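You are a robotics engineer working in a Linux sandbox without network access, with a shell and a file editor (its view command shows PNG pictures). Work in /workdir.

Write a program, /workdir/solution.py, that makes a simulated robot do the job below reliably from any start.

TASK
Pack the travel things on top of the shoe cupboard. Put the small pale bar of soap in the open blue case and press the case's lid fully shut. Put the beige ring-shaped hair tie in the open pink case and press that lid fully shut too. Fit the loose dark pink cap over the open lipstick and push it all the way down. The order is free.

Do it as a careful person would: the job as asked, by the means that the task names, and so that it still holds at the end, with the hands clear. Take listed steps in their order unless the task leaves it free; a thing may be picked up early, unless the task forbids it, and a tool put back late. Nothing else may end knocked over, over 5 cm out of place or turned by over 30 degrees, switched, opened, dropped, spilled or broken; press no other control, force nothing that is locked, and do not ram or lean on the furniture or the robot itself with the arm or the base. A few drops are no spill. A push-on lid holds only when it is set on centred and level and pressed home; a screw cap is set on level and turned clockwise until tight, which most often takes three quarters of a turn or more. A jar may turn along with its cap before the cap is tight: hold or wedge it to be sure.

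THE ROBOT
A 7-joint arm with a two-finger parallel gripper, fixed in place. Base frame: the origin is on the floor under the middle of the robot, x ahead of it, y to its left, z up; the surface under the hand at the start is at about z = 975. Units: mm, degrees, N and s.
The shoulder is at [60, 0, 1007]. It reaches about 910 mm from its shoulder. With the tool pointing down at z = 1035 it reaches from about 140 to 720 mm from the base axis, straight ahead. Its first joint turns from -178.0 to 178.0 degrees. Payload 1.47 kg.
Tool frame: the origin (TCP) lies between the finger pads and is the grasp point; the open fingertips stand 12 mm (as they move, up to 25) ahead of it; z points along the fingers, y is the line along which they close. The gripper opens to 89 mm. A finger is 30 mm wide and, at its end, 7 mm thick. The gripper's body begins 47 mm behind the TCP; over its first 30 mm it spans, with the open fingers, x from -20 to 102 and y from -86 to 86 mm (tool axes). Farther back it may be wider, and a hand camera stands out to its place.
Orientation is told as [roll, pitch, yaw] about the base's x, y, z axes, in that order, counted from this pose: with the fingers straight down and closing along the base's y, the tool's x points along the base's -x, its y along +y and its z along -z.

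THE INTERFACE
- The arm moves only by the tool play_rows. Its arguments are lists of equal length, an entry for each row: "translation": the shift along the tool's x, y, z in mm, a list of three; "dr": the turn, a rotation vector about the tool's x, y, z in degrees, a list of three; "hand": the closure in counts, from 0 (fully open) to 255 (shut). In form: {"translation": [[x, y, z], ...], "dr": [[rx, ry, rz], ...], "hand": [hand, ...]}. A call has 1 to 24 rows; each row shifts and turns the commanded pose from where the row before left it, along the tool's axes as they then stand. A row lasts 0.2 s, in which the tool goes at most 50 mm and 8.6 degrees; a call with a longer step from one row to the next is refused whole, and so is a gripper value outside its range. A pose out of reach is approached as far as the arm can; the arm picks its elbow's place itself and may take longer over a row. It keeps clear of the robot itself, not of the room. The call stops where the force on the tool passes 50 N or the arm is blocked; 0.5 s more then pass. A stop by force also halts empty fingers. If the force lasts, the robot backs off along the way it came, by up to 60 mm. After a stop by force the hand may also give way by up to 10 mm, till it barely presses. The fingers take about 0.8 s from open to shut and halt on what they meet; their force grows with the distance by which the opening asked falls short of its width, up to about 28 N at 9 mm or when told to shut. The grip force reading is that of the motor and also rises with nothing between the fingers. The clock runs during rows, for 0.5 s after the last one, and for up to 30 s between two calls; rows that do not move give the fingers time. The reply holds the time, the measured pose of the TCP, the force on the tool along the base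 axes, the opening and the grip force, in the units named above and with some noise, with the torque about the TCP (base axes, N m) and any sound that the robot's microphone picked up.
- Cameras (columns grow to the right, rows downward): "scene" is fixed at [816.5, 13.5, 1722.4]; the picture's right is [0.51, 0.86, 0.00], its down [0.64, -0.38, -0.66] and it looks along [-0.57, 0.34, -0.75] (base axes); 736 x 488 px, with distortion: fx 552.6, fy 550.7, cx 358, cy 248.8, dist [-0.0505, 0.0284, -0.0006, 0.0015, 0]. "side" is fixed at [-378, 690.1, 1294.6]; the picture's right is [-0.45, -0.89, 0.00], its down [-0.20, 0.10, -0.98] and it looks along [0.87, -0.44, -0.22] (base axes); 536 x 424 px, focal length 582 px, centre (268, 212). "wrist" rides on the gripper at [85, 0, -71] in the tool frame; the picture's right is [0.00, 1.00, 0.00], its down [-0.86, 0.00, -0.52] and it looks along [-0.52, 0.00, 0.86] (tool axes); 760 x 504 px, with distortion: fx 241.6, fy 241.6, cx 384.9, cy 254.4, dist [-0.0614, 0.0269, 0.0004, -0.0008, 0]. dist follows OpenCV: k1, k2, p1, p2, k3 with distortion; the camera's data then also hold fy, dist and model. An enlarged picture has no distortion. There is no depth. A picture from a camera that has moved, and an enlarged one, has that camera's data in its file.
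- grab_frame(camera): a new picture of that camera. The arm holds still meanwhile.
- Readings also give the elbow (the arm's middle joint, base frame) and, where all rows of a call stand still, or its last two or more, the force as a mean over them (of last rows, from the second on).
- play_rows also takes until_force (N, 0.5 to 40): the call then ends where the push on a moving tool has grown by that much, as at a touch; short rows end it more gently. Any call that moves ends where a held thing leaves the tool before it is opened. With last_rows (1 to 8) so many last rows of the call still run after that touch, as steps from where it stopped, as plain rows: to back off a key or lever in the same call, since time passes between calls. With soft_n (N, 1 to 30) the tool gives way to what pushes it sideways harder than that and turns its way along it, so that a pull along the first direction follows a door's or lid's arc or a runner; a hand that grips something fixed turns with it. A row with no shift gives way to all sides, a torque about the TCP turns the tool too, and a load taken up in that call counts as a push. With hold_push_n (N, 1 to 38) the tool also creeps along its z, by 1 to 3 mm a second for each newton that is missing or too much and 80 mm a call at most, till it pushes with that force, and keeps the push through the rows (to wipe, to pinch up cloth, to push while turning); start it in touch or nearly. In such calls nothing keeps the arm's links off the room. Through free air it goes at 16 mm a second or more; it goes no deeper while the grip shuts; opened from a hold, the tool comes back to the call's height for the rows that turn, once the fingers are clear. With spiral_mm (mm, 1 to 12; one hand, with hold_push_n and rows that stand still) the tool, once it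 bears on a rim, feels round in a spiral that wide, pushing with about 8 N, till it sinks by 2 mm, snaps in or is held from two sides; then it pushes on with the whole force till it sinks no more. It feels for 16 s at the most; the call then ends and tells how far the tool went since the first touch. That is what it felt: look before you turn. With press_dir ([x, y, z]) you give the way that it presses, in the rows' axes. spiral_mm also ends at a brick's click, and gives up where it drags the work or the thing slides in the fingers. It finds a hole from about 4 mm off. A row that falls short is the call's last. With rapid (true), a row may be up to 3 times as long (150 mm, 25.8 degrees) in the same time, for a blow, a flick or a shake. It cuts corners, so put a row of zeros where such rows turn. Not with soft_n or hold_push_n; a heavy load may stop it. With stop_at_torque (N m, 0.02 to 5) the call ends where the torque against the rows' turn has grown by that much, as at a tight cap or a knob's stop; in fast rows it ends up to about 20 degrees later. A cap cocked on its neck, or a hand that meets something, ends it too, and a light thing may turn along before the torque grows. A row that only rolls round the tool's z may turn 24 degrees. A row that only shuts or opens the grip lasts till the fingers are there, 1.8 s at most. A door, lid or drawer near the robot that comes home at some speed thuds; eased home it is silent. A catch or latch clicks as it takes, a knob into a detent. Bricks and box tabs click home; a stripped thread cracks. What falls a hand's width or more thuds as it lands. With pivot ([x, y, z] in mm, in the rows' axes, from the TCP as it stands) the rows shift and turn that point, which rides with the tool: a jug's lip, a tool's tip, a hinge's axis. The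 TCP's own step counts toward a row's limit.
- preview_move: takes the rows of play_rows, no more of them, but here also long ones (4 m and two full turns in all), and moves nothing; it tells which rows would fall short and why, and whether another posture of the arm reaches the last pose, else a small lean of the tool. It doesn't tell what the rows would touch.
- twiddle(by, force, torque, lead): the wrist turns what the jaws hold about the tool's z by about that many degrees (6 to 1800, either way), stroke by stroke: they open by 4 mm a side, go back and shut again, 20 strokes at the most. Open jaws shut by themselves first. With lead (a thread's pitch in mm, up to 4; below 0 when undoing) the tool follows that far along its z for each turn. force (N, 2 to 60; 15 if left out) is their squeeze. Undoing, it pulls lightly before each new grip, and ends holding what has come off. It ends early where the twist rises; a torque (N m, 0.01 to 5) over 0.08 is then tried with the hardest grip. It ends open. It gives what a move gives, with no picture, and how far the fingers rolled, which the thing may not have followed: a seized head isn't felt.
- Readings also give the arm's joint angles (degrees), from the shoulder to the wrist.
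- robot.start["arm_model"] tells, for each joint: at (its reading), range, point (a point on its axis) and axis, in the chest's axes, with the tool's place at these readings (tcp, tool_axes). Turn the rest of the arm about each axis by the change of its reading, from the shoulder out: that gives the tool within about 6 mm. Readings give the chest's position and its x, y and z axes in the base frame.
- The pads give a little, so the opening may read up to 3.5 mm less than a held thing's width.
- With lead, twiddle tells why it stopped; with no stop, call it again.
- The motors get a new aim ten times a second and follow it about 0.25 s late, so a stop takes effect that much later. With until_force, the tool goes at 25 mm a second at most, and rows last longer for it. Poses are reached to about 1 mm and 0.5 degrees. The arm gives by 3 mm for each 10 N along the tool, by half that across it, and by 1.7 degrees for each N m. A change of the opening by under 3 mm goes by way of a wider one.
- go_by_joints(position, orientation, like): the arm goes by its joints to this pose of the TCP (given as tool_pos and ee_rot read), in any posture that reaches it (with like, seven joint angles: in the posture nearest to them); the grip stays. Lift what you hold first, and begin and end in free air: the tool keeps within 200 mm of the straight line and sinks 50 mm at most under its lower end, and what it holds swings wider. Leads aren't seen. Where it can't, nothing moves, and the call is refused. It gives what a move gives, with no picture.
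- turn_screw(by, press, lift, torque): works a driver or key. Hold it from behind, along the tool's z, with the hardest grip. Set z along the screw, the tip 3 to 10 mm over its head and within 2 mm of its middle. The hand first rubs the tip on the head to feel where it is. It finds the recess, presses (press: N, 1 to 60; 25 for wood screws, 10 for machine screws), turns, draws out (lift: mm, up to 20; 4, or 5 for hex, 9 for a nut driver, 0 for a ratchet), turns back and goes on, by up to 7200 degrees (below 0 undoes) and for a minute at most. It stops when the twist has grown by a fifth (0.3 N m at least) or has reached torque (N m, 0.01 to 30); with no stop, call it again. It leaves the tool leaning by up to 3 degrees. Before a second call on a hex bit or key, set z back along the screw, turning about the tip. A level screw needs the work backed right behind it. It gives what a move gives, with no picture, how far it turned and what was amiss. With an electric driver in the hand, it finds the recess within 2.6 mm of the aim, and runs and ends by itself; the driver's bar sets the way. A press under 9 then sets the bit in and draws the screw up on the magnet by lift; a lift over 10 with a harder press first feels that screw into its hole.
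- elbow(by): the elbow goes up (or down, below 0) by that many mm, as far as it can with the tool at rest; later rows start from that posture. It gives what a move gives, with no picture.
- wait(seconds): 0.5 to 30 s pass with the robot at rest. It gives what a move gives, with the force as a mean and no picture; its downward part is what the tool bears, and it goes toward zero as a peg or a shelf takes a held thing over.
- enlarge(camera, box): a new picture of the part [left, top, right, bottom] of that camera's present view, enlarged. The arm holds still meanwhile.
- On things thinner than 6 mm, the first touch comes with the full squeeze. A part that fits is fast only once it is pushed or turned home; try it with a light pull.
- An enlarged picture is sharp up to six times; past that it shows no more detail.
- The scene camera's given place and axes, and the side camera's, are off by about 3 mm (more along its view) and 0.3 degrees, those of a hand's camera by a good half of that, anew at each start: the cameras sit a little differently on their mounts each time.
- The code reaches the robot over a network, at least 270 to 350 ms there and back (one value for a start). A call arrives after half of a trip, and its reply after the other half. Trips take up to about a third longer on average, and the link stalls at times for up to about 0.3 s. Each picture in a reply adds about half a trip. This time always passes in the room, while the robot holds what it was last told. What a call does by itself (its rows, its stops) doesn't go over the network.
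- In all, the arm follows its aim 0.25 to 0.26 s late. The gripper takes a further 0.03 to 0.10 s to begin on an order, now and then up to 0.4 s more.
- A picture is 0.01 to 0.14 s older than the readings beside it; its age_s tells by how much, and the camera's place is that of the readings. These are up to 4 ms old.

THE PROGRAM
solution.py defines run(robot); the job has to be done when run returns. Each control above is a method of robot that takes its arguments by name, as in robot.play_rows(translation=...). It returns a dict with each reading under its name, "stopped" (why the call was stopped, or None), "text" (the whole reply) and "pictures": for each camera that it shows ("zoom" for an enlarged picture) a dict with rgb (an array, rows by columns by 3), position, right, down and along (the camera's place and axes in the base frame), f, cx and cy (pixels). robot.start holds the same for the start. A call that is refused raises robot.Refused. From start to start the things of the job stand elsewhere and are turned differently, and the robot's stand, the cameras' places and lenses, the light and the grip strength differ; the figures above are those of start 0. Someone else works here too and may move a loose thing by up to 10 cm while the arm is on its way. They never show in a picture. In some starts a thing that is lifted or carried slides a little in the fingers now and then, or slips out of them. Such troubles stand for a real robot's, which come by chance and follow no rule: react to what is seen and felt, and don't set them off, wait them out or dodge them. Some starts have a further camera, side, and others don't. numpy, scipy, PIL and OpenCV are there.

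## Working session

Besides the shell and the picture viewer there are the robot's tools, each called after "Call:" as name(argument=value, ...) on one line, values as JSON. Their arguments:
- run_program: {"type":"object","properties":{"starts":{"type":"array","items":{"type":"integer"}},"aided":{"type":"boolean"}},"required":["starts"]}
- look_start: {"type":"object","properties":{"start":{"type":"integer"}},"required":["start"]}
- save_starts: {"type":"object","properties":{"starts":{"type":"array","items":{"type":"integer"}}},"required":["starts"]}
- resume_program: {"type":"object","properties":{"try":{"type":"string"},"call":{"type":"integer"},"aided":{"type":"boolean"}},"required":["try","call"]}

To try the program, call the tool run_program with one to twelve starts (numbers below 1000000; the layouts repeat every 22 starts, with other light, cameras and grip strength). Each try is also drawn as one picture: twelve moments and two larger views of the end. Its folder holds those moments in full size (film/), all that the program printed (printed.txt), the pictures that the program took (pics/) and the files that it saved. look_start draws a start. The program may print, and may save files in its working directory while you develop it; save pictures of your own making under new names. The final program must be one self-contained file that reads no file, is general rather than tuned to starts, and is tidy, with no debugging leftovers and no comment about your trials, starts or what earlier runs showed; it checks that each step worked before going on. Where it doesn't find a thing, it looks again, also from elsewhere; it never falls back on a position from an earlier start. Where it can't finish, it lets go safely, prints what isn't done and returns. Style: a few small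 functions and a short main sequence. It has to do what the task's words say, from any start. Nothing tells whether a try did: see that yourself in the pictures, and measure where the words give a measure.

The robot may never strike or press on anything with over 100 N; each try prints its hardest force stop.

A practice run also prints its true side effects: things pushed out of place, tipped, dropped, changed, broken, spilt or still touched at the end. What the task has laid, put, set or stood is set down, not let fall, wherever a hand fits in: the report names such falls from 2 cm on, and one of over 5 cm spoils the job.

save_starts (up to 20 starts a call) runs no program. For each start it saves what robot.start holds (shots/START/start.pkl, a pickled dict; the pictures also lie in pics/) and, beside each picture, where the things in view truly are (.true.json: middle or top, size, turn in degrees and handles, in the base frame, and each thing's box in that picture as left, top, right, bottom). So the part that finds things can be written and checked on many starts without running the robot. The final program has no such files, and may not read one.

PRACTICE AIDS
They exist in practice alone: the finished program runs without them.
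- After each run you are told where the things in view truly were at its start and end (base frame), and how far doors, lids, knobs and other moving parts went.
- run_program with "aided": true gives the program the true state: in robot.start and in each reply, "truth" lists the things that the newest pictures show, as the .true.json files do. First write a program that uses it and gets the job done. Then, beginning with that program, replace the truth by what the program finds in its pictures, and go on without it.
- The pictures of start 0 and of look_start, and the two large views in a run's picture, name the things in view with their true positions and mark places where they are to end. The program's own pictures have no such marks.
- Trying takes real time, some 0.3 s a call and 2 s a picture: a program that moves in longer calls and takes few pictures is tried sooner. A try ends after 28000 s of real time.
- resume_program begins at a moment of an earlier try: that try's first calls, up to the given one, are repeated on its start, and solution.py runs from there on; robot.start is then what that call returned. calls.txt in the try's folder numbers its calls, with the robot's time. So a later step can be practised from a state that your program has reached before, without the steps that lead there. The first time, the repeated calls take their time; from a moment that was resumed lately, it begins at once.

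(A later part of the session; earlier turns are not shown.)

```bash
cd /workdir; cat dev/mk.sh; wc -l dev/*.py; sh dev/mk.sh clean; sed -n 1,420p solution.py
```

```text
#!/bin/sh
cd /workdir; cat dev/p1_geom.py dev/p2_see.py dev/p3_top.py dev/p4_arm.py dev/p5_scene.py dev/p6_job.py > dev/sol.py
if [ "$1" = clean ]; then cp dev/sol.py solution.py; else cat dev/sol.py dev/dbg.py > solution.py; fi
python -c "import ast;ast.parse(open('/workdir/solution.py').read())"; wc -l dev/sol.py
    47 dev/base.py
    52 dev/base2.py
    29 dev/col.py
    83 dev/dbg.py
    38 dev/e1.py
     4 dev/ed.py
    33 dev/ev1.py
    22 dev/ev10.py
    25 dev/ev2.py
    23 dev/ev3.py
     7 dev/ev4.py
    11 dev/ev5.py
    17 dev/ev6.py
    14 dev/ev7.py
    24 dev/ev8.py
    21 dev/ev9.py
   994 dev/good_018.py
    43 dev/lab.py
    27 dev/lay.py
    61 dev/mini.py
    10 dev/mont.py
    25 dev/ortho.py
   164 dev/p1_geom.py
   150 dev/p2_see.py
    35 dev/p3_top.py
    93 dev/p4_arm.py
   206 dev/p5_scene.py
   369 dev/p6_job.py
     7 dev/pk.py
    40 dev/plan1.py
  1017 dev/sol.py
    17 dev/st.py
    13 dev/t.py
     6 dev/t_cap.py
    15 dev/t_look.py
     3 dev/t_unw.py
    10 dev/tile.py
    22 dev/top1.py
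    23 dev/vw.py
     5 dev/z1.py
     8 dev/z2.py
    10 dev/z3.py
    20 dev/z4.py
    14 dev/z5.py
  3857 total
1017 dev/sol.py
"""Pack the soap and the hair tie into their cases, shut the lids and cap the lipstick."""
import cv2
import numpy as np
from scipy.spatial.distance import cdist
from scipy.spatial.transform import Rotation

TOP = 975.0                              # height of the cupboard's top
TOP_DEPTH = 360.0
SHOULDER = np.array([60.0, 0.0, 1007.0])
UP = np.array([0.0, 0.0, 1.0])
CAMERA = np.array([85.0, 0.0, -71.0])    # the wrist camera's place on the tool
SOAP, TIE, CAP, LIPSTICK = "soap", "hair tie", "cap", "lipstick"
BLUE, PINK = CASES = "blue case", "pink case"
THINGS = (BLUE, PINK, CAP, LIPSTICK, SOAP, TIE)
RNG = np.random.default_rng(0)


class Setback(Exception):
    """A step did not work; the job looks again and starts that part anew."""


class NoRoom(Setback):
    """The hand does not fit in; that part of the job waits till later."""


# ---------------------------------------------------------------- geometry
# A thing's place is [x, y, z, yaw, tilt]. For a case, yaw is toward its front and tilt is the lid's
# angle; a cap or lipstick with a tilt of 90 lies on its side, with its foot toward yaw.
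# A hand pose is [x, y, z, heading of the camera's side, lean toward x, lean toward y].

def unit(angle):
    angle = np.radians(angle)
    return np.stack([np.cos(angle), np.sin(angle), 0 * angle], -1)


def wrap(angle):
    return (angle + 180) % 360 - 180


def azimuth(point):
    return np.degrees(np.arctan2(point[1] - SHOULDER[1], point[0] - SHOULDER[0]))


def ring(length, width, radius, z):
    """The outline of a level rectangle with rounded corners."""
    corners = np.repeat([[1, 1, 0], [-1, 1, 0], [-1, -1, 0], [1, -1, 0]], 5, 0)
    arcs = unit(np.add.outer([0, 90, 180, 270], np.linspace(0, 90, 5)).ravel())
    return corners * [length / 2 - radius, width / 2 - radius, 0] + radius * arcs + z * UP


def rounds(*levels):
    """Circles about the upright axis, each given as (radius, height)."""
    return np.vstack([r * unit(np.arange(0, 360, 18.0)) + z * UP for r, z in levels])


def box_corners(boxes):
    """The corners of boxes that are given as [low corner, high corner]."""
    return np.array(boxes, float)[:, np.array(list(np.ndindex(2, 2, 2))), [0, 1, 2]]


HINGE = np.array([-34.0, 0.0, 38.0])
PIVOTS = {BLUE: HINGE, PINK: HINGE, CAP: [5.25, 0, 15.75], LIPSTICK: [11.25, 0, 21.75]}
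CASE_BODY = np.vstack([ring(64, 96, 13, 0), ring(68, 100, 15, 4), ring(68, 100, 15, 36)])
CASE_LID = np.vstack([ring(68, 100, 15, 36), ring(68, 100, 15, 40)])
LID_FACE = np.mgrid[-24:25:12, -39:40:13, 38:39].reshape(3, -1).T
SOAP_BODY = np.vstack([ring(47, 26, 5, 0), ring(53, 32, 8, 5), ring(53, 32, 8, 13), ring(47, 26, 5, 18)])
# The convex parts of each thing: (colour, corners, kind).
SHAPES = {
    BLUE: [("blue", CASE_BODY, "solid"), ("blue", CASE_LID, "lid")],
    PINK: [("pink", CASE_BODY, "solid"), ("pink", CASE_LID, "lid")],
    SOAP: [("pale", SOAP_BODY, "solid")],
    TIE: [("beige", rounds((21.7, 1), (22.7, 3), (21.7, 5)), "solid"), ("beige", rounds((16.5, 3)), "hole")],
    CAP: [("plum", rounds((10.5, 0), (10.5, 39), (9.8, 40.8), (8, 41.8)), "solid")],
    LIPSTICK: [("red", rounds((6, 45.5), (6, 57), (2, 66)), "solid"),
               ("plum", rounds((10.8, 0), (10.8, 30)), "solid")],
    "sleeve": [("gold", rounds((7.8, 44.7), (7.8, 45.7)), "solid"), ("gold", rounds((6.2, 45.7)), "hole")],
    "open pads": [("black", pad, "solid") for pad in box_corners([[[-14, 44.4, -10], [14, 52.7, 28.3]],
                                                                  [[-14, -52.7, -10], [14, -44.4, 28.3]]])],
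}
# A circle (radius, height) that lies within each thing whichever way it is turned.
CORES = {BLUE: (25, 30), PINK: (25, 30), SOAP: (11, 12), TIE: (20, 4), CAP: (6, 25), LIPSTICK: (3, 52)}


def placed(name, places, parts=None):
    """The parts of a thing at each of many places: (colour, corners by place, kind)."""
    places, pivot = np.atleast_2d(places), PIVOTS.get(name, np.zeros(3))
    turn = Rotation.from_euler("z", -places[:, 3:4], degrees=True).as_matrix()
    tilt = Rotation.from_euler("y", places[:, 4:5], degrees=True).as_matrix()
    for colour, corners, kind in parts or SHAPES[name]:
        if kind == "lid" or name not in CASES:
            corners = (corners - pivot) @ tilt + pivot
        yield colour, corners @ turn + places[:, None, :3], kind


def on_axis(name, place, height):
    """The point of a thing that is that high over its foot when it stands."""
    return next(placed(name, place, [(None, height * UP[None], None)]))[1][0, 0]


def hand_pose(point, heading, pitch=0.0):
    """The pose whose fingers lean by pitch toward the camera's side."""
    heading = azimuth(point) + wrap(heading - azimuth(point))
    return np.array([*point, heading, *(pitch * unit(heading)[:2])])


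def tool_axes(pose):
    level = np.column_stack([unit(pose[3]), unit(pose[3] - 90), -UP])
    return Rotation.from_rotvec([pose[5], -pose[4], 0], degrees=True).as_matrix() @ level


def fingertip(gap):
    """How far the fingertips stand ahead of the TCP."""
    return np.sqrt(55 ** 2 - max(gap / 2 - 9, 0) ** 2) - 30


def hand_boxes(gap):
    """The hand as boxes [low corner, high corner] in tool axes: pads first, camera and wrist last."""
    tip, side = fingertip(gap), gap / 2
    finger = [[[-15, side, tip - 40], [15, side + 7, tip]], [[-9, side, tip - 42], [9, side + 13.5, tip - 9]],
              [[-15, side, -60], [15, side + 17, tip - 40]], [[-15, side, -60], [15, side + 27, tip - 50]],
              [[-15, 0, -75], [15, min(side + 48, 86), min(tip - 60, -40)]]]
    boxes = [b for low, high in finger
             for b in ([low, high], [[low[0], -high[1], low[2]], [high[0], -low[1], high[2]]])]
    boxes += [[[-24, -52, -80], [24, 52, -46]], [[-38, -52, -180], [38, 52, -80]],
              [[-56, -25, -118], [-28, 25, -81]], [[35, -6, -126], [85, 6, -86]],
              [[76, -14, -98], [111, 14, -64]], [[-54, -54, -300], [54, 54, -180]]]
    return np.array(boxes, float)


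def stretch(pose):
    """How far the arm's wrist is from the shoulder; the arm is straight at 649."""
    fingers = tool_axes(pose)[:, 2]
    flange = pose[:3] - 247 * fingers - SHOULDER
    return np.hypot(flange @ fingers, np.linalg.norm(np.cross(flange, fingers)) - 76)


def within_reach(pose):
    """The pose, leant outward as far as the arm needs it."""
    pose = pose.copy()
    while stretch(pose) > 638 and np.hypot(*pose[4:]) < 45:
        pose[4:] += 2 * unit(azimuth(pose))[:2]
    return pose


def shifted(pose, shift):
    return np.array([*(pose[:3] + shift), *pose[3:]])


def raised(pose, height):
    return shifted(pose, (height - pose[2]) * UP)


def carried(points, start, end):
    """Where points that ride with the hand get to when it goes from one pose to another."""
    return (points - start[:3]) @ tool_axes(start) @ tool_axes(end).T + end[:3]


def pose_of(position, axes, heading):
    """The hand pose with these tool axes whose heading is nearest to the given one."""
    outward = axes[:2, 2]
    lean = outward / max(np.hypot(*outward), 1e-9) * np.degrees(np.arcsin(np.hypot(*outward)))
    ahead = Rotation.from_rotvec([-lean[1], lean[0], 0], degrees=True).apply(axes[:, 0])
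    return np.array([*position, heading + wrap(np.degrees(np.arctan2(ahead[1], ahead[0])) - heading), *lean])


# ---------------------------------------------------------------- seeing
# A colour is three ranges: redness, tint (which is 0 on the wood and in its glare) and lightness.
COLOURS = {
    "wood": ((0.2, 0.9), (-0.09, 0.09), (0, 9)),
    "blue": ((-1.0, -0.14), (-0.1, 0.3), (3.5, 9)),
    "pink": ((0.1, 0.58), (0.06, 0.28), (3.5, 9)),
    "pale": ((-0.25, 0.02), (-0.3, 0.0), (4.2, 9)),
    "beige": ((0.0, 0.3), (-0.4, -0.06), (3.4, 9)),
    "plum": ((0.35, 1.02), (0.27, 1.2), (0, 9)),
    "red": ((0.95, 2.0), (0.25, 0.8), (0, 9)),
    "gold": ((0.0, 0.6), (-0.9, -0.12), (4.0, 9)),
    "black": ((-0.3, 0.25), (-0.3, 0.2), (0, 4.1)),
}


def chroma(logs):
    """Redness, tint and lightness from the logarithms of red, green and blue."""
    redness = logs[..., 0] - logs[..., 1]
    return redness, logs[..., 2] - logs[..., 1] + 0.36 * redness - 0.08, logs[..., 1]


def white_point(pictures):
    """A camera's colour cast, from the bright greys and the wood that its pictures show."""
    pixels = np.vstack([cv2.blur(p["rgb"], (3, 3))[::4, ::4].reshape(-1, 3) for p in pictures]).astype(float)
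    pixels = pixels[pixels.max(1) < 245]
    bright = pixels[pixels.sum(1) > np.median(pixels.sum(1))]
    white = np.ones(3)
    for _ in range(3):
        white = np.median(bright[(bright / white).min(1) > 0.65 * (bright / white).max(1)], 0)
        white /= white.mean()
    redness, tint, _ = chroma(np.log(pixels / white + 5))
    white[2] *= np.exp(np.median(tint[(redness > 0.3) & (redness < 0.7)]))
    return white


class View:
    """A picture with its camera; hidden lists convex things, by their corners, that block the view."""

    def __init__(self, picture, white, hidden=()):
        self.cam = picture
        self.eye = np.array(picture["position"])
        self.logs = np.log(cv2.GaussianBlur(picture["rgb"].astype(np.float32), (0, 0), 0.8) / white + 5)
        self.logs = self.logs.astype(np.float32)
        self.free = cv2.erode(1 - self.cover(hidden), np.ones((7, 7)))
        self.maps = {}

    def cover(self, bodies):
        """A mask of the pixels that these convex bodies take up."""
        mask = np.zeros(self.logs.shape[:2], np.float32)
        for corners in bodies:
            cv2.fillConvexPoly(mask, cv2.convexHull(self.project(corners).round().astype(np.int32)), 1)
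        return mask

    def project(self, points):
        cam, rays = self.cam, points - self.eye
        depth = np.maximum(rays @ cam["along"], 1.0)
        x, y = (np.clip(rays @ cam[axis] / depth, -2.5, 2.5) for axis in ("right", "down"))
        if cam.get("dist") is not None:
            k1, k2, p1, p2, k3 = cam["dist"]
            r = np.minimum(x * x + y * y, 1.3 * (cam["cx"] ** 2 + cam["cy"] ** 2) / cam["f"] ** 2)
            gain = 1 + r * (k1 + r * (k2 + r * k3))
            x, y = x * gain + 2 * p1 * x * y + p2 * (r + 2 * x * x), y * gain + p1 * (r + 2 * y * y) + 2 * p2 * x * y
        return np.stack([cam["f"] * x + cam["cx"], cam.get("fy", cam["f"]) * y + cam["cy"]], -1)

    def likeness(self, colour):
        """For each pixel, from 0 to 1, how well it has that colour."""
        if colour not in self.maps:
            inside = [np.clip(np.minimum(value - low, high - value) / soft + 0.5, 0, 1)
                      for value, (low, high), soft in zip(chroma(self.logs), COLOURS[colour], (0.08, 0.06, 0.4))]
            self.maps[colour] = np.prod(inside, 0) * self.free
        return self.maps[colour]

    def edge(self, spots, across):
        """From 0 to 1, how much the colour changes across each spot."""
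        step = np.linalg.norm(sample(self.logs, spots - across) - sample(self.logs, spots + across), axis=-1)
        return step / (step + 0.25)

    def contrast(self, colour, corners, kind, blur):
        """How sharply the outlines of a convex part bound its colour: summed, length in view, whole length."""
        flat = self.project(corners).astype(np.float32)
        extreme = (flat @ unit(np.arange(0, 360, 15.0))[:, :2].T.astype(np.float32)).argmax(1)
        hull = np.take_along_axis(flat, extreme[..., None], 1)
        sides = np.roll(hull, -1, 1) - hull
        spots = (hull[:, :, None] + sides[:, :, None] * np.float32([[1 / 6], [0.5], [5 / 6]])).reshape(len(hull), -1, 2)
        sides = np.repeat(sides, 3, 1)
        lengths = np.hypot(sides[..., 0], sides[..., 1]) + 1e-6
        pixels = max(1.0, blur * self.cam["f"] / np.linalg.norm(corners[0, 0] - self.eye))
        out = sides[..., ::-1] * np.float32([1, -1]) * ((-pixels if kind == "hole" else pixels) / lengths)[..., None]
        inner, outer = (sample(self.likeness(colour), spots + k * out) for k in (-1.5, 1.5))
        seen = lengths * sample(self.free, spots - out) * sample(self.free, spots + out)
        return (seen * inner * (1 - 0.7 * outer) * self.edge(spots, out)).sum(1), seen.sum(1), lengths.sum(1)


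def sample(image, spots):
    return cv2.remap(image, spots.astype(np.float32), None, cv2.INTER_LINEAR)


def support(name, places, views, blur):
    """For each place: how well the views show the thing there, and what share of it is in view."""
    parts = [sum(np.array(view.contrast(*part, blur)) for view in views) for part in placed(name, places)]
    shown, seen, whole = np.stack([parts[0], sum(parts)], 1)
    return np.sqrt(np.prod(shown / (0.8 * seen + 0.2 * whole), 0)), seen[1] / whole[1]


def filled(name, place, views):
    """How many more pixels with a thing's colour than without it lie within its outline at that place."""
    colour, bodies = SHAPES[name][0][0], [corners[0] for _, corners, _ in placed(name, place)]
    return sum((view.cover(bodies) * (2 * view.likeness(colour) - view.free)).sum() for view in views)


def fit(name, seeds, spread, views, finest=0.6):
    """Breed the best place from the seeds, in ever finer steps; return it with its support."""
    best, size = np.atleast_2d(seeds), spread[0]
    while size > finest / 8:
        trials = best[RNG.integers(len(best), size=max(160, 4 * len(best)))]
        trials = trials + RNG.normal(size=trials.shape) * spread * size / spread[0]
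        trials = np.vstack([best, trials])
        scores = support(name, trials, views, np.clip(0.7 * size, finest, 2 if name == TIE else 5))[0]
        best = trials[np.argsort(-scores)[:max(10, len(best) // 3)]]
        size *= 0.78
    return best[0], support(name, best[:1], views, 2.5 * finest)[0][0]


def search(name, views, cells, allowed, guess):
    """Look for a thing near a guess, and on the allowed cells of a grid where its colour stands out."""
    radius, height = (5, 10) if guess[4] == 90 else CORES[name]
    like = seen = 0
    for view in views:
        for offset in rounds((radius, height))[::3]:
            spots = view.project(cells + offset)
            like, seen = like + sample(view.likeness(SHAPES[name][0][0]), spots), seen + sample(view.free, spots)
    like /= seen + 4
    standing_out = like - cv2.blur(like, (10 + radius, 10 + radius))
    cells = cells[allowed][np.argsort(-standing_out[allowed])[:200]]
    yaws = guess[3] + RNG.uniform(-1, 1, len(cells)) * (180 if len(views) > 1 else 30)
    seeds = np.column_stack([cells, yaws, np.full(len(cells), guess[4])])
    return fit(name, np.vstack([seeds, guess]), [6, 6, 0, 25, 0], views)


def locate(name, views, cells, allowed, guess):
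    """The best place of a thing, with its support. It takes several views to tell that its posture has changed."""
    found = search(name, views, cells, allowed, guess)
    if len(views) > 1 and name in (CAP, LIPSTICK):
        other = search(name, views, cells, allowed, [*guess[:4], 90 - guess[4]])
        return other if other[1] > found[1] + 0.08 else found
    if len(views) > 1 and name in CASES:
        other = fit(name, np.tile(found[0] + [0, 0, 0, 180, 0], (30, 1)), [10, 10, 0, 8, 0], views)
        return max(found, other, key=lambda f: filled(name, f[0], views) * (10 + unit(f[0][3]) @ unit(guess[3])))
    return found

def grid(along, first, second, step):
    """Cells on the plane of the top, over two ranges from the shoulder: along a direction and to its right."""
    a, b = np.meshgrid(np.arange(*first, step), np.arange(*second, step))
    return np.multiply.outer(a, unit(along)) + np.multiply.outer(b, unit(along - 90)) + [*SHOULDER[:2], TOP]


def woodiness(views, cells):
    """For each cell: how many of the views show wood there, and how many show it at all."""
    spots = [view.project(cells) for view in views]
    return (sum(sample(view.likeness("wood"), s) for view, s in zip(views, spots)),
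            sum(sample(view.free, s) for view, s in zip(views, spots)))


class Top:
    """The cupboard's top: the direction of the wall behind it, and its edges measured from the shoulder."""

    def __init__(self, views):
        cells = grid(0.0, (-850, 850), (-850, 850), 6.0)
        woody, seen = woodiness(views, cells)
        is_wood = (woody > 0.55 * seen + 0.1) & (np.linalg.norm(cells - SHOULDER, axis=2) < 850)
        wood, weights = cells[is_wood] - SHOULDER, woody[is_wood] ** 2
        strip = np.concatenate([[-1] * 6, [1] * 6, [0.2] * (int(TOP_DEPTH / 5) - 12), [1] * 6, [-1] * 6])
        angles, marks = np.arange(-180, 180, 1.0), np.arange(170, 900, 5)
        votes = np.array([np.convolve(np.histogram(wood @ unit(a), marks, weights=weights)[0], strip, "valid")
                          for a in angles])
        turn, shift = np.unravel_index(votes.argmax(), votes.shape)
        self.facing, self.front = angles[turn], marks[shift + 6]
        self.out, self.right = unit(self.facing), unit(self.facing - 90)
        self.back = self.front + TOP_DEPTH
        on_top = np.abs(wood @ self.out - self.front - TOP_DEPTH / 2) < TOP_DEPTH / 2
        counts, marks = np.histogram(wood[on_top] @ self.right, np.arange(-900, 900, 12))
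        self.ends = marks[np.flatnonzero(counts > 0.4 * counts.max())[[0, -1]]] + [0, 12]
        self.cells = grid(self.facing, (self.front + 10, self.back - 10), self.ends, 4.0)


# ---------------------------------------------------------------- the arm

class Arm:
    """Moves through hand poses, and remembers what the fingers hold and what was heard."""

    def __init__(self, robot):
        self.robot, self.reading = robot, robot.start
        self.aim = self.measured(azimuth(robot.start["tool_pos"]) - robot.start["joint angles"][6])
        self.opening = 89.0
        self.load = None
        self.heard = ""

    def measured(self, heading=None):
        axes = Rotation.from_euler("xyz", self.reading["ee_rot"], degrees=True).as_matrix() * [-1, 1, -1]
        return pose_of(self.reading["tool_pos"], axes, self.aim[3] if heading is None else heading)

    @property
    def gap(self):
        return self.reading["finger_gap"]

    @property
    def holds(self):
        return self.gap > self.opening + 2.5

    def move(self, *goals, step=40.0, rest=0, **options):
        """Go through the goals in steps of that many mm, then rest for some rows. True if stopped on the way."""
        poses = [self.aim]
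        for goal in goals:
            way = goal - poses[-1]
            rows = int(np.ceil(max(np.linalg.norm(way[:3]) / step, np.linalg.norm(way[3:]) / 7)))
            poses += list(np.linspace(poses[-1], goal, rows + 1)[1:])
        poses += [poses[-1]] * rest
        counts = int(np.interp(self.opening, [0, 18.9, 36.7, 54, 68.1, 88.7], [255, 200, 150, 100, 60, 0]))
        for first in range(0, len(poses) - 1, 24):
            part = poses[first:first + 25]
            axes = [tool_axes(pose) for pose in part]
            self.reading = self.robot.play_rows(
                translation=[((b - a)[:3] @ turn).tolist() for a, b, turn in zip(part, part[1:], axes)],
                dr=[Rotation.from_matrix(a.T @ b).as_rotvec(degrees=True).tolist() for a, b in zip(axes, axes[1:])],
                hand=[counts] * (len(part) - 1), **options)
            self.heard += " ".join(line for line in self.reading["text"].splitlines() if line.startswith("heard"))
            self.aim = part[-1]
            stopped = self.reading["stopped"] or np.linalg.norm(self.reading["tool_pos"] - self.aim[:3]) > 12
            if stopped or "hold_push_n" in options:
                self.aim = self.measured(azimuth(self.reading["tool_pos"]) - self.reading["joint angles"][6])
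            if self.load and (not self.holds or "left the tool" in self.reading["text"]):
                name = self.load.name
                self.let_go()
                raise Setback(f"the {name} slipped out of the fingers")
            if stopped:
                return True
        return False

    def go(self, *goals, **options):
        """A move through free air."""
        if self.move(*goals, **options):
            raise Setback(f"the arm was stopped: {self.reading['stopped'] or 'out of reach'}")

    def raise_elbow(self):
        """Take back the sideways swing that the elbow gathers over many moves."""
        if abs(self.reading["joint angles"][0] - azimuth(self.aim)) > 30:
            self.reading = self.robot.elbow(by=300)

    def settle(self):
        """Let the arm come to rest, and count further moves from where it then is."""
        self.go(rest=2)
        self.aim = self.measured()

    def fingers(self, opening):
        self.opening = opening
```

```bash
cd /workdir; sed -n 420,720p solution.py
```

```text
        self.opening = opening
        self.move(rest=5)

    def let_go(self):
        self.load = None
        self.fingers(self.gap + 8)


class Load:
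    """A held thing: its place while the hand was at the pose where it took it."""

    def __init__(self, name, place, pose, pitch, width):
        self.name, self.place, self.pose, self.pitch, self.width = name, place, pose, pitch, width

    def corners(self, pose):
        return carried(np.vstack([part[1][0] for part in placed(self.name, self.place)]), self.pose, pose)

    def pose_for(self, foot, heading, pitch):
        """The hand pose that has the thing's middle over a spot and its lowest point at that spot's height."""
        pose = hand_pose(foot, heading, pitch)
        corners = self.corners(pose)
        return shifted(pose, foot - [*corners.mean(0)[:2], corners[:, 2].min()])


# ---------------------------------------------------------------- what is where
ENOUGH = {BLUE: 0.2, PINK: 0.2, SOAP: 0.32, TIE: 0.32, CAP: 0.38, LIPSTICK: 0.12}    # support of a true find


def nearest(poses, gap, points, load=None):
    """The least distance from the hand and its load, at any of these poses, to any of the points."""
    boxes, least = hand_boxes(gap), 1e6
    if load:
        local = (load.corners(load.pose) - load.pose[:3]) @ tool_axes(load.pose)
        boxes = np.vstack([boxes, [[local.min(0), local.max(0)]]])
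    points = points[np.linalg.norm(points[:, :2] - poses[0][:2], axis=1) < 170 + 2 * np.hypot(*poses[0][4:])]
    for pose in poses:
        local = ((points - pose[:3]) @ tool_axes(pose))[:, None]
        least = (np.maximum(np.maximum(boxes[:, 0] - local, local - boxes[:, 1]), 0) ** 2).sum(2).min(initial=least)
    return np.sqrt(least)


class Scene:
    """Where the things stand, kept up to date from the wrist camera."""

    def __init__(self, arm):
        self.arm, self.places, self.stowed = arm, {}, set()
        self.least_room, self.stale, self.clutter = 8.0, False, np.empty((0, 3))
        pictures = [arm.robot.start["pictures"][camera] for camera in ("wrist", "scene")]
        hand = box_corners(hand_boxes(arm.gap)[:11]) @ tool_axes(arm.aim).T + arm.aim[:3]
        self.top = Top([View(picture, white_point([picture]), hidden) for picture, hidden in zip(pictures, (hand, ()))])
        pictures = self.sweep(-40, 30)
        self.white, self.mount = white_point(pictures), CAMERA
        on_tool = [View(self.taken_at(np.zeros(6), picture), self.white) for picture in pictures]
        self.mount = CAMERA - fit("open pads", np.zeros((30, 5)), [3, 3, 3, 0, 0], on_tool, 0.4)[0][:3] * [1, -1, -1]
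        views = [self.view(picture) for picture in pictures]
        self.top = Top(views)
        if not all([self.find(name, views) for name in THINGS]):
            self.survey()
        self.clutter = self.find_clutter(pictures)

    def picture(self):
        self.arm.settle()
        return {**self.arm.robot.grab_frame(camera="wrist")["pictures"]["wrist"], "pose": self.arm.aim}

    def close_up(self, point, half_height):
        """An enlarged picture round a point; half_height is in pixels of the plain one."""
        picture, half = self.picture(), half_height * np.array([1.5, 1])
        middle = np.clip(self.view(picture).project(point), half, picture["rgb"].shape[1::-1] - half)
        reply = self.arm.robot.enlarge(camera="wrist", box=[int(edge) for edge in (*(middle - half), *(middle + half))])
        return {**reply["pictures"]["zoom"], "pose": picture["pose"]}

    def sweep(self, depth, lean):
        """Three pictures along the top, from that far behind its front edge."""
        top, pictures = self.top, []
        for side in (-190, 0, 190):
            point = SHOULDER + (top.front + depth) * top.out + side * top.right
            self.arm.go(within_reach(raised(hand_pose(point, top.facing, lean), 1225)))
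            self.arm.raise_elbow()
            pictures.append(self.picture())
        return pictures

    def taken_at(self, pose, picture):
        """The picture, with its camera where it rides on the hand at that pose."""
        turn = tool_axes(pose) @ tool_axes(picture["pose"]).T
        axes = {axis: turn @ picture[axis] for axis in ("right", "down", "along")}
        return {**picture, **axes, "position": pose[:3] + tool_axes(pose) @ self.mount}

    def view(self, picture, hidden=()):
        """The view of a wrist picture, with the hand and its load masked."""
        pose = picture["pose"]
        hidden = [*hidden, *(box_corners(hand_boxes(self.arm.gap)[:11]) @ tool_axes(pose).T + pose[:3])]
        if self.arm.load:
            hidden.append(self.arm.load.corners(pose))
        return View(self.taken_at(pose, picture), self.white, hidden)

    def loose(self):
        """The things that stand on the top by themselves."""
        return [name for name in THINGS if name not in self.stowed and not (self.arm.load and self.arm.load.name == name)]

    def bodies(self, *left_out):
        return [corners[0] for name, place in self.places.items() if name not in left_out
                for _, corners, _ in placed(name, place)]

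    def find(self, name, views, radius=np.inf):
        """Find a thing anew within that radius of its last place. True if the views show it."""
        cells = self.top.cells
        guess = self.places.get(name, np.array([*cells[0, 0], 0, 100 if name in CASES else 0]))
        allowed = (np.linalg.norm(cells - guess[:3], axis=2) < radius) & (np.linalg.norm(cells - SHOULDER, axis=2) < 800)
        place, score = locate(name, views, cells, allowed, guess)
        if name == CAP:                  # its outline does not tell its ends apart
            place[3] = guess[3] + wrap(2 * (place[3] - guess[3])) / 2
        found = score >= ENOUGH[name] * (0.7 if np.linalg.norm((place - guess)[[0, 1, 4]]) < 6 else 1)
        if found:
            self.places[name] = place
        return found

    def survey(self):
        """Look over the whole top, and from other sides while something is missing."""
        missing = self.loose()
        for depth, lean in (130, 17), (-40, 30), (190, -5):
            self.arm.go(*self.way_out())
            views = [self.view(picture) for picture in self.sweep(depth, lean)]
            missing = [name for name in missing if not self.find(name, views)]
            if LIPSTICK in missing and LIPSTICK in self.places and self.wears_cap(views):
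                self.stowed |= {CAP, LIPSTICK}
            missing = [name for name in missing if name not in self.stowed]
            if not missing:
                break
        self.places = {name: place for name, place in self.places.items() if name not in missing}
        self.stale = False

    def wears_cap(self, views):
        place, score = fit(CAP, np.tile(shifted(self.places[LIPSTICK], 37 * UP), (40, 1)), [3, 3, 6, 0, 0], views)
        return score > ENOUGH[CAP] and place[2] > TOP + 22

    def find_clutter(self, pictures):
        """Points round whatever else stands on the top, such as shoes."""
        woody, seen = woodiness([self.view(picture, self.bodies()) for picture in pictures], self.top.cells)
        taken = cv2.morphologyEx(((seen > 0.9) & (woody < 0.5)).astype(np.uint8), cv2.MORPH_CLOSE, np.ones((2, 2)))
        taken = cv2.morphologyEx(taken, cv2.MORPH_OPEN, cv2.getStructuringElement(cv2.MORPH_ELLIPSE, (11, 11)))
        return np.vstack([self.top.cells[::2, ::2][taken[::2, ::2] > 0] + height * UP for height in (35, 70)])

    def place(self, name):
        if name not in self.places:
            raise Setback(f"the {name} is nowhere to be seen")
        return self.places[name]

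    def look(self, name):
        """Find this thing and its neighbours anew from here. True if all are about where they were."""
        before, picture = dict(self.places), self.picture()
        if not self.find(name, [self.view(picture)], 130):
            raise Setback(f"the {name} is not where it was seen")
        for other in set(self.loose()) & set(before) - {name}:
            views = [self.view(picture, self.bodies(other))]
            score, in_view = support(other, before[other], views, 2.5)
            if np.linalg.norm((before[other] - before[name])[:2]) < 220 and in_view > 0.7 and score < ENOUGH[other]:
                self.find(other, views, 130)
        return all(np.linalg.norm((self.places[other] - place)[:2]) < 8 for other, place in before.items())

    def still_there(self, name):
        """Whether a look from close by shows the thing where it was."""
        place, score = fit(name, self.places[name], [4, 4, 0, 3, 0], [self.view(self.picture())])
        return score > 0.6 * ENOUGH[name] and np.linalg.norm((place - self.places[name])[:2]) < 6

    def cap_slide(self, picture):
        """How far the held cap has slid between the pads, in tool axes, from the arcs of its mouth and its dome."""
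        load = self.arm.load
        view = View(self.taken_at(load.pose, picture), self.white)
        slides = np.mgrid[-8:8.1:0.25, 0:1, -8:8.1:0.25].reshape(3, -1).T
        places = (load.place[:3] + slides @ tool_axes(load.pose).T)[:, None]
        arc, inward = unit(load.pose[3] + np.arange(-55, 56, 5.0)), np.array([0, 1.5])
        mouth, dome = view.project(places + 10.2 * arc), view.project(places - 9.8 * arc + 41.2 * UP)
        shown = (view.edge(mouth, inward) * sample(view.likeness("plum"), mouth + 2 * inward)).mean(1)
        best = np.argmax(shown + view.edge(dome, inward).mean(1) - 0.01 * np.linalg.norm(slides, axis=1))
        if shown[best] < 0.3:
            raise Setback("the cap has slid too far in the fingers")
        return slides[best]

    # ------------------------------------------------------------ room for the hand

    def edges(self, name):
        """Points along the edges of a thing, and over a case's lid."""
        parts = SHAPES[name]
        if name in CASES:
            parts = [(None, np.linspace(corners, np.roll(corners, 1, 0), 9)[1:].reshape(-1, 3), kind)
                     for _, corners, kind in parts] + [(None, LID_FACE, "lid")]
        return np.vstack([corners[0] for _, corners, _ in placed(name, self.places[name], parts)])

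    def obstacles(self, *left_out):
        held = self.arm.load and self.arm.load.name
        return np.vstack([self.clutter, *(self.edges(name) for name in self.places if name not in (held, *left_out))])

    def hover(self):
        """The height at which the hand and its load pass over everything."""
        return self.obstacles()[:, 2].max(initial=TOP + 70) + 60

    def clearance(self, poses, gap, points, load=None):
        """The least room at any of these poses: to the points, the wall, the top and whatever stands past its ends."""
        corners, top = box_corners(hand_boxes(gap)), self.top
        hand = np.array([corners @ tool_axes(pose).T + pose[:3] - SHOULDER for pose in poses])
        return min(nearest(poses, gap, points, load), top.back - 2 - (hand @ top.out).max(),
                   top.ends[1] + 125 - (hand @ top.right).max(), hand[:, 10:, :, 2].min() + SHOULDER[2] - TOP)

    def sight(self, poses, name, points):
        """The room round the camera's lines of sight to a thing; a blocked view counts as little room."""
        eyes = [pose[:3] + tool_axes(pose) @ CAMERA for pose in poses[1:]]
        return max(cdist(np.linspace(eyes, self.places[name][:3] + 10 * UP, 20).reshape(-1, 3), points).min() - 8, 4.5)

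    def column(self, pose):
        """The way from a pose straight up to the hover height."""
        return [within_reach(raised(pose, z)) for z in np.linspace(pose[2], max(pose[2], self.hover()), 6)]

    def off_the_wall(self, pose):
        """The pose, drawn back so that the camera can swing round."""
        excess = max((pose[:3] - SHOULDER) @ self.top.out - self.top.back + 150, 0)
        return within_reach(np.array([*(pose[:3] - excess * self.top.out), pose[3], 0, 0]))

    def way_out(self):
        way = self.column(self.arm.aim)[1:]
        return [*way, self.off_the_wall(way[-1])]

    def travel(self, pose):
        """Go to the hover height over a pose."""
        over = self.column(pose)[-1]
        if np.abs(np.delete(over - self.arm.aim, 2)).max() > 15:
            self.arm.go(*self.way_out(), self.off_the_wall(over), over)
        else:
            self.arm.go(over)


# ---------------------------------------------------------------- choosing how the hand comes in
AMPLE = 13.0                             # room beyond this is worth nothing
PITCHES = range(-25, 26, 5)
HEADINGS = np.arange(0, 360, 10.0)
HOSTS = {SOAP: BLUE, TIE: PINK, CAP: LIPSTICK}
FLOOR = 3.0                              # height of a case's floor
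SEAT, RIM, CLEAR = 30.0, 45.5, 76.0      # heights of the cap's mouth: home, on the sleeve's rim, over the tip
# How high on a standing thing the pads bear, and how high their lowest corner is then.
HOLDS = {SOAP: (10, 5), TIE: (3, 0.5), CAP: (30, 17), LIPSTICK: (20, 5)}
OPENINGS = {SOAP: 69, TIE: 61, CAP: 37, LIPSTICK: 37}
PAD = np.mgrid[-14:15, 0:1, -30:1].reshape(3, -1).T      # points on a pad's face, from the fingertip


def choose(scene, options, room, rise):
    """The best of some (penalty, pose, ...), by the room each leaves; the hand must be able to rise straight."""
    turning = lambda pose: abs(pose[3] - azimuth(pose)) / 200 + 2.5 * (abs(pose[3] - scene.arm.aim[3]) > 8)
    options = [(penalty + turning(pose), pose, *rest) for penalty, pose, *rest in options
               if abs(pose[3] - azimuth(pose)) <= 165 and stretch(shifted(pose, rise * UP)) <= 640]
    best, worth = None, -np.inf
    for penalty, *option in sorted(options, key=lambda option: option[0]):
        if AMPLE - penalty <= worth:
            break
        space = room(*option)
        if space >= scene.least_room and min(space, AMPLE) - penalty > worth:
            best, worth = option, min(space, AMPLE) - penalty
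    return best


def grip_pose(name, place, heading, pitch, width):
    contact, lowest = on_axis(name, place, HOLDS[name][0]), TOP + (1.5 if place[4] else HOLDS[name][1])
    pad = (PAD + fingertip(width - 3) * UP) @ tool_axes(hand_pose(contact, heading, pitch)).T
    height = lowest - pad[:, 2].min()
    bearing = pad[np.abs(height + pad[:, 2] - contact[2]) < 1.5].mean(0)
    return hand_pose([*(contact - bearing)[:2], height], heading, pitch)


def plan_stand(scene, load):
    """Where the hand stands a fallen thing up, or else lays it by the front edge with its foot to the wall."""
    top, points = scene.top, scene.obstacles(load.name)
    side = np.sign(unit(load.pose[3]) @ unit(load.place[3]))
    spots = grid(top.facing, (top.front + 60, top.front + 61), (-240, 240), 30)[:, 0]
    if abs(load.pitch) > 25:
        spots, pitch, headings = [load.place[:3], *spots], load.pitch - 90 * side, HEADINGS[::2]
    else:
        pitch, headings = load.pitch, top.facing + 90 - 90 * side + np.arange(-40, 41, 20)
    options = [(np.linalg.norm(spot - load.place[:3]) / 40, load.pose_for(spot, heading, pitch))
               for spot in spots for heading in headings]
    return choose(scene, options, lambda pose: scene.clearance(scene.column(pose), 45, points, load), 30)


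def plan_lay(scene, load):
    """Where the hand sets its load down in its case, or the cap on the lipstick: (pose,)."""
    host, in_case = HOSTS[load.name], load.name != CAP
    place, points = scene.place(host), scene.obstacles(load.name, host)
    foot = place[:3] + (FLOOR if in_case else SEAT) * UP
    options = [(0.4 * abs(pitch - load.pitch) + in_case * abs(wrap(turn)) / 120, load.pose_for(foot, place[3] + turn, pitch))
               for turn in HEADINGS for pitch in PITCHES if abs(pitch - load.pitch) <= 15 * in_case]

    def room(pose):
        way = scene.column(pose)
        return min(scene.clearance(way, load.width + 4, points, load),
                   nearest(way, load.width + 4, scene.edges(host), load) + 4 if in_case else scene.sight(way, host, points))

    return choose(scene, options, room, CLEAR - SEAT + 2)


def plan_grip(scene, name):
    """Where the hand takes a thing so that it can also set it down: (pose, pitch, width between the pads)."""
    place, points, layable = scene.place(name), scene.obstacles(name), {}
    if place[4]:
        ways = [(place[3] + turn, 21, pitch, 15 * (abs(pitch) <= 25) + abs(pitch) / 50)
```

```bash
cd /workdir; sed -n 720,1020p solution.py
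```

```text
        ways = [(place[3] + turn, 21, pitch, 15 * (abs(pitch) <= 25) + abs(pitch) / 50)
                for turn, pitches in ((0, (55, 60)), (180, (-30, -35))) for pitch in (*pitches, *PITCHES)]
    elif name == SOAP:
        ways = [(place[3] + turn, width, pitch, abs(pitch) / 4 + 4 * (width == 32))
                for turn, width in ((90, 53), (270, 53), (0, 32), (180, 32)) for pitch in PITCHES]
    else:
        width, dislike = (45, 0.5) if name == TIE else (21, 0.25)
        ways = [(heading, width, pitch, dislike * abs(pitch)) for heading in HEADINGS for pitch in PITCHES]
    options = [(penalty, grip_pose(name, place, heading, pitch, width), pitch, width)
               for heading, width, pitch, penalty in ways]

    def room(pose, pitch, width):
        way, kind = scene.column(pose), (pitch, width, place[4] * pose[3])
        space = min(scene.clearance(way, OPENINGS[name], points), scene.sight(way, name, points))
        if space >= scene.least_room and kind not in layable:
            layable[kind] = (plan_stand if place[4] else plan_lay)(scene, Load(name, place, pose, pitch, width))
        return space if layable.get(kind) else -1

    return choose(scene, options, room, 15 if name in (SOAP, TIE) else 30)


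def lid_arc(case, heading):
    """The way of the shut fingers from behind the open lid, over its arc, to just above the shut lid."""
    front = unit(case[3])
    hinge = case[:3] + HINGE[0] * front + HINGE[2] * UP
    edges = [hinge + 58 * (np.cos(angle) * front + np.sin(angle) * UP) for angle in np.radians(np.linspace(118, 14, 9))]
    return [within_reach(hand_pose(edge - 15 * front + fingertip(0) * UP, heading)) for edge in edges]


def plan_lid(scene, name):
    """Where the fingers come down behind a lid: (pose, the arc from there)."""
    case, points = scene.place(name), scene.obstacles(name)
    arcs = [(turn, lid_arc(case, case[3] + turn)) for turn in range(0, 360, 15)]
    options = [(3 * abs(np.sin(np.radians(turn))), arc[0], arc) for turn, arc in arcs]
    room = lambda start, arc: scene.clearance([*scene.column(start), *arc, shifted(arc[-1], -14 * UP)], 0, points)
    return choose(scene, options, room, -30)


def descend(scene, pose):
    """Come down to a pose through what should be free air."""
    way = [step for step in scene.column(pose)[::-1] if pose[2] + 2 < step[2] < scene.arm.aim[2]]
    scene.arm.go(*way, pose, until_force=4)


def approach(scene, name, plan, above=None):
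    """Hover over a planned pose, and come to that far above it, till fresh looks at the thing bear the plan out."""
    confirmed = False
    for _ in range(7):
        chosen = plan()
        if not chosen:
            raise NoRoom(f"there is no room for the hand at the {name}")
        scene.travel(chosen[0])
        if not confirmed:
            confirmed = scene.look(name)
            continue
        descend(scene, within_reach(shifted(chosen[0], (above or 0) * UP)))
        confirmed = not above or scene.still_there(name)
        if confirmed:
            return chosen
    raise Setback(f"the {name} does not stay where it was seen")


def lower(arm, pose, beyond):
    """Go on down to a pose, and feel on beyond it. Return how far above the pose the hand stopped."""
    if not arm.move(shifted(pose, 8 * UP), until_force=3):
        arm.move(shifted(pose, -beyond * UP), step=2, until_force=2)
    return arm.reading["tool_pos"][2] - pose[2]


# ---------------------------------------------------------------- the steps

def pick(scene, name):
    arm = scene.arm
    arm.opening = OPENINGS[name]
    pose, pitch, width = approach(scene, name, lambda: plan_grip(scene, name), 42)
    if lower(arm, pose, 9 * (name == TIE)) > 4:
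        raise Setback(f"the fingers met something above the {name}")
    if name == TIE:
        arm.go(shifted(arm.aim, 2 * UP))
    arm.fingers(width - 14)
    if not arm.holds or arm.gap > width + 4:
        arm.let_go()
        raise Setback(f"the fingers missed the {name}")
    pose, place = arm.measured(), scene.place(name).copy()
    closing = tool_axes(pose)[:, 1]
    place[:2] += closing[:2] * ((pose[:3] - place[:3]) @ closing)
    arm.load = Load(name, place, pose, pitch, width)


def release(scene):
    """Open the fingers, note where the load now is, and lift the hand clear."""
    arm, load = scene.arm, scene.arm.load
    pose = arm.measured()
    foot, head = carried(np.array([on_axis(load.name, load.place, height) for height in (0, 1)]), load.pose, pose)
    scene.places[load.name] = np.array([*load.corners(pose).mean(0)[:2], TOP, load.place[3] + pose[3] - load.pose[3],
                                        90 * (head[2] - foot[2] < 0.5)])
    arm.let_go()
    arm.go(*scene.column(arm.aim), step=20)


def set_down(scene, pose):
    scene.travel(pose)
    descend(scene, within_reach(shifted(pose, 20 * UP)))
    lower(scene.arm, pose, 10)
    release(scene)


def put_in(scene, case):
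    load = scene.arm.load
    pose, = approach(scene, case, lambda: plan_lay(scene, load), 42)
    if lower(scene.arm, pose, 10) > 15:
        raise Setback(f"the {load.name} did not reach the floor of the {case}")
    release(scene)


def lies_in(scene, name, case):
    if name not in scene.places:
        return False
    offset = (scene.places[name] - scene.place(case))[:3]
    return abs(offset @ unit(scene.place(case)[3])) < 22 and abs(offset @ unit(scene.place(case)[3] + 90)) < 38


def check_inside(scene, name, case):
    """Look into the case from its front."""
    place = scene.place(case)
    heading = azimuth(place) + np.clip(wrap(place[3] - azimuth(place)), -160, 160)
    scene.travel(scene.off_the_wall(raised(hand_pose(place[:3] - 30 * unit(heading), heading), scene.hover())))
    scene.look(name)
    if not lies_in(scene, name, case):
        raise Setback(f"the {name} is not in the {case}")
    scene.stowed.add(name)


def press(arm, depth, force):
    """Press down with the shut fingers till the force is reached, and ease off. Return their height over the top."""
    arm.move(shifted(arm.aim, -depth * UP), step=1.5, until_force=force)
    height = arm.reading["tool_pos"][2] - fingertip(0) - TOP
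    arm.move(shifted(arm.aim, 5 * UP), step=5)
    return height


def shut_lid(scene, case):
    arm = scene.arm
    arm.opening = 0
    _, arc = approach(scene, case, lambda: plan_lid(scene, case))
    arm.heard = ""
    arm.go(*arc[1:], step=5, until_force=12)
    for depth, force in (24, 10), (12, 22):
        if 38.5 < press(arm, depth, force) < 40.5 and force > 20 or "click" in arm.heard:
            break
    else:
        raise Setback(f"the lid of the {case} did not click shut")
    scene.places[case][4] = 0
    scene.stowed.add(case)
    arm.go(*scene.column(arm.aim))


def pack(scene, name, case):
    if name not in scene.stowed:
        if not lies_in(scene, name, case):
            pick(scene, name)
            put_in(scene, case)
        check_inside(scene, name, case)
    shut_lid(scene, case)


def find_mouth(scene):
    """Look aslant at one end of the fallen cap: down across a hollow end it gets lighter again."""
    place, top = scene.place(CAP), scene.top
    if (SHOULDER + (top.front + 150) * top.out - place[:3]) @ unit(place[3]) < 0:
        place[3] += 180
    offset = 170 * unit(place[3])
    eye = hand_pose(place[:3] + offset, top.facing, 15 - offset @ top.out / 10)
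    scene.travel(shifted(eye, -tool_axes(eye) @ CAMERA))
    view = scene.view(scene.close_up(place[:3] + 10 * UP, 45))
    place[:], score = fit(CAP, np.tile(place, (30, 1)), [4, 4, 0, 8, 0], [view], 0.3)
    if score < 0.7 * ENOUGH[CAP]:
        raise Setback("the fallen cap is not where it was seen")
    across = on_axis(CAP, place, 0) + np.outer(np.arange(10, -7, -1), UP)
    lightness = sample(view.logs[..., 1], view.project(across[None]))[0]
    if (lightness - np.minimum.accumulate(lightness)).max() < 0.15:
        place[3] += 180


def stand_up(scene, name):
    """Stand a fallen thing on its foot, after laying it in a better spot if need be."""
    for _ in range(2):
        if scene.place(name)[4]:
            if name == CAP:
                find_mouth(scene)
            pick(scene, name)
            set_down(scene, *plan_stand(scene, scene.arm.load) or [scene.arm.load.pose])
    if scene.place(name)[4]:
        raise NoRoom(f"there is no room to stand the {name} up")


def cap_offset(scene):
    """From the held cap's mouth to its place over the lipstick, both measured in one enlarged picture."""
    arm, load = scene.arm, scene.arm.load
    picture = scene.close_up(arm.aim[:3] + 30 * tool_axes(arm.aim)[:, 2], 88)
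    mouth = carried(load.place[:3], load.pose, arm.aim) + tool_axes(arm.aim) @ scene.cap_slide(picture)
    views = [scene.view(picture)]
    lipstick, score = fit(LIPSTICK, scene.place(LIPSTICK), [4, 4, 0, 0, 0], views)
    if score < 2 * ENOUGH[LIPSTICK]:
        raise Setback("the lipstick is no longer under the cap")
    sleeve, score = fit("sleeve", np.tile(lipstick, (100, 1)), [1.2, 1.2, 0, 0, 0], views, 0.2)
    scene.places[LIPSTICK] = sleeve if score > 0.15 else lipstick
    return scene.places[LIPSTICK][:3] + CLEAR * UP - mouth


def put_cap_on(scene):
    arm = scene.arm
    approach(scene, LIPSTICK, lambda: plan_lay(scene, arm.load), CLEAR - SEAT)
    for _ in range(5):
        offset = cap_offset(scene)
        arm.go(shifted(arm.aim, offset), step=5, until_force=4)
        if np.linalg.norm(offset[:2]) < 1.2:
            break
    else:
        raise Setback("the cap does not come in line with the lipstick")
    home, arm.heard = arm.aim[2] - CLEAR + SEAT, ""
    arm.move(raised(arm.aim, home + 4), step=2.5, until_force=2)
    if arm.aim[2] > home + RIM - SEAT + 7:
        raise Setback("the cap met the tip of the lipstick")
    arm.move(rest=4, hold_push_n=15, spiral_mm=3, press_dir=(-UP @ tool_axes(arm.aim)).tolist())
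    if "snap" not in arm.heard and abs(arm.aim[2] - home) > 8:
        raise Setback("the cap does not go over the sleeve")
    release(scene)
    scene.stowed |= {CAP, LIPSTICK}


def press_cap(scene):
    arm, points = scene.arm, scene.obstacles(CAP, LIPSTICK)
    tip = scene.place(LIPSTICK)[:3] + (RIM + 48) * UP
    poses = [within_reach(hand_pose(tip + fingertip(0) * UP, heading)) for heading in HEADINGS]
    options = [(0, shifted(pose, tip - pose[:3] - fingertip(0) * tool_axes(pose)[:, 2])) for pose in poses]
    chosen = choose(scene, options, lambda pose: scene.clearance(scene.column(shifted(pose, -25 * UP)), 0, points), -20)
    if not chosen:
        raise NoRoom("there is no room for the hand over the cap")
    arm.opening = 0
    scene.travel(*chosen)
    descend(scene, *chosen)
    if abs(press(arm, 30, 16) - SEAT - 41) > 1.5 and "snap" not in arm.heard:
        scene.stowed -= {CAP, LIPSTICK}
        raise Setback("the cap is not all the way down")


def cap_lipstick(scene):
    if CAP not in scene.stowed:
        stand_up(scene, LIPSTICK)
        stand_up(scene, CAP)
        pick(scene, CAP)
        put_cap_on(scene)
    if "snap" not in scene.arm.heard:
        press_cap(scene)


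# ---------------------------------------------------------------- the job

def clear_hands(scene):
    """Put back whatever is still held, and rise."""
    if scene.arm.load:
        set_down(scene, scene.arm.load.pose)
    scene.arm.go(*scene.way_out())


def persist(scene, step, *details):
    """Try a step a few times, with empty hands and a new look round after each setback. True if it worked."""
    for _ in range(5):
        try:
            if scene.arm.load or scene.stale:
                clear_hands(scene)
                scene.survey()
            step(scene, *details)
            return True
        except Setback as setback:
            print(setback)
            if isinstance(setback, NoRoom):
                break
            scene.stale = True
    return False


def run(robot):
    todo = {"the soap in the shut blue case": (pack, SOAP, BLUE),
            "the hair tie in the shut pink case": (pack, TIE, PINK),
            "the cap on the lipstick": (cap_lipstick,)}
    try:
        scene = Scene(Arm(robot))
        for scene.least_room in (8, 4, 1.5):
            for goal, step in list(todo.items()):
                if persist(scene, *step):
                    del todo[goal]
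        persist(scene, clear_hands)
    except (Setback, robot.Refused) as trouble:
        print(trouble)
    for goal in todo:
        print("not done:", goal)
```

```bash
cd /workdir; ls runs | tail -15; ls runs/019_start108 runs/019_start108/pics | head -120; cat runs/019_start108/printed.txt | cut -c1-220 | head -80
```

```text
018_start47
018_start48
018_start5
019_start100
019_start101
019_start102
019_start103
019_start104
019_start105
019_start106
019_start107
019_start108
019_start109
019_start110
019_start111
runs/019_start108:
calls.txt
film
film.png
log.txt
pics
printed.txt
scene.pk
solution.py
v004.pk
v007.pk
v011.pk
v014.pk
v018.pk
v024.pk
v028.pk
v035.pk
v038.pk
v047.pk
v051.pk
v057.pk
v060.pk
v063.pk
v066.pk
v070.pk
v076.pk
v080.pk
v082.pk
v083.pk
v086.pk
v087.pk
v095.pk
v099.pk
v106.pk
v110.pk
v117.pk
v120.pk

runs/019_start108/pics:
000_scene.json
000_scene.png
000_side.json
000_side.png
000_wrist.json
000_wrist.png
005_wrist.json
005_wrist.png
009_wrist.json
009_wrist.png
014_wrist.json
014_wrist.png
018_wrist.json
018_wrist.png
023_wrist.json
023_wrist.png
031_wrist.json
031_wrist.png
036_wrist.json
036_wrist.png
045_wrist.json
045_wrist.png
049_wrist.json
049_wrist.png
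062_wrist.json
062_wrist.png
067_wrist.json
067_wrist.png
075_wrist.json
075_wrist.png
078_wrist.json
078_wrist.png
082_wrist.json
082_wrist.png
086_wrist.json
086_wrist.png
091_wrist.json
091_wrist.png
098_wrist.json
098_wrist.png
103_wrist.json
103_wrist.png
105_wrist.json
105_wrist.png
106_zoom.json
106_zoom.png
109_wrist.json
109_wrist.png
110_zoom.json
110_zoom.png
121_wrist.json
121_wrist.png
126_wrist.json
126_wrist.png
134_wrist.json
134_wrist.png
138_wrist.json
138_wrist.png
146_wrist.json
146_wrist.png
150_wrist.json
150_wrist.png
the fingers met something above the hair tie
there is no room for the hand at the hair tie
```

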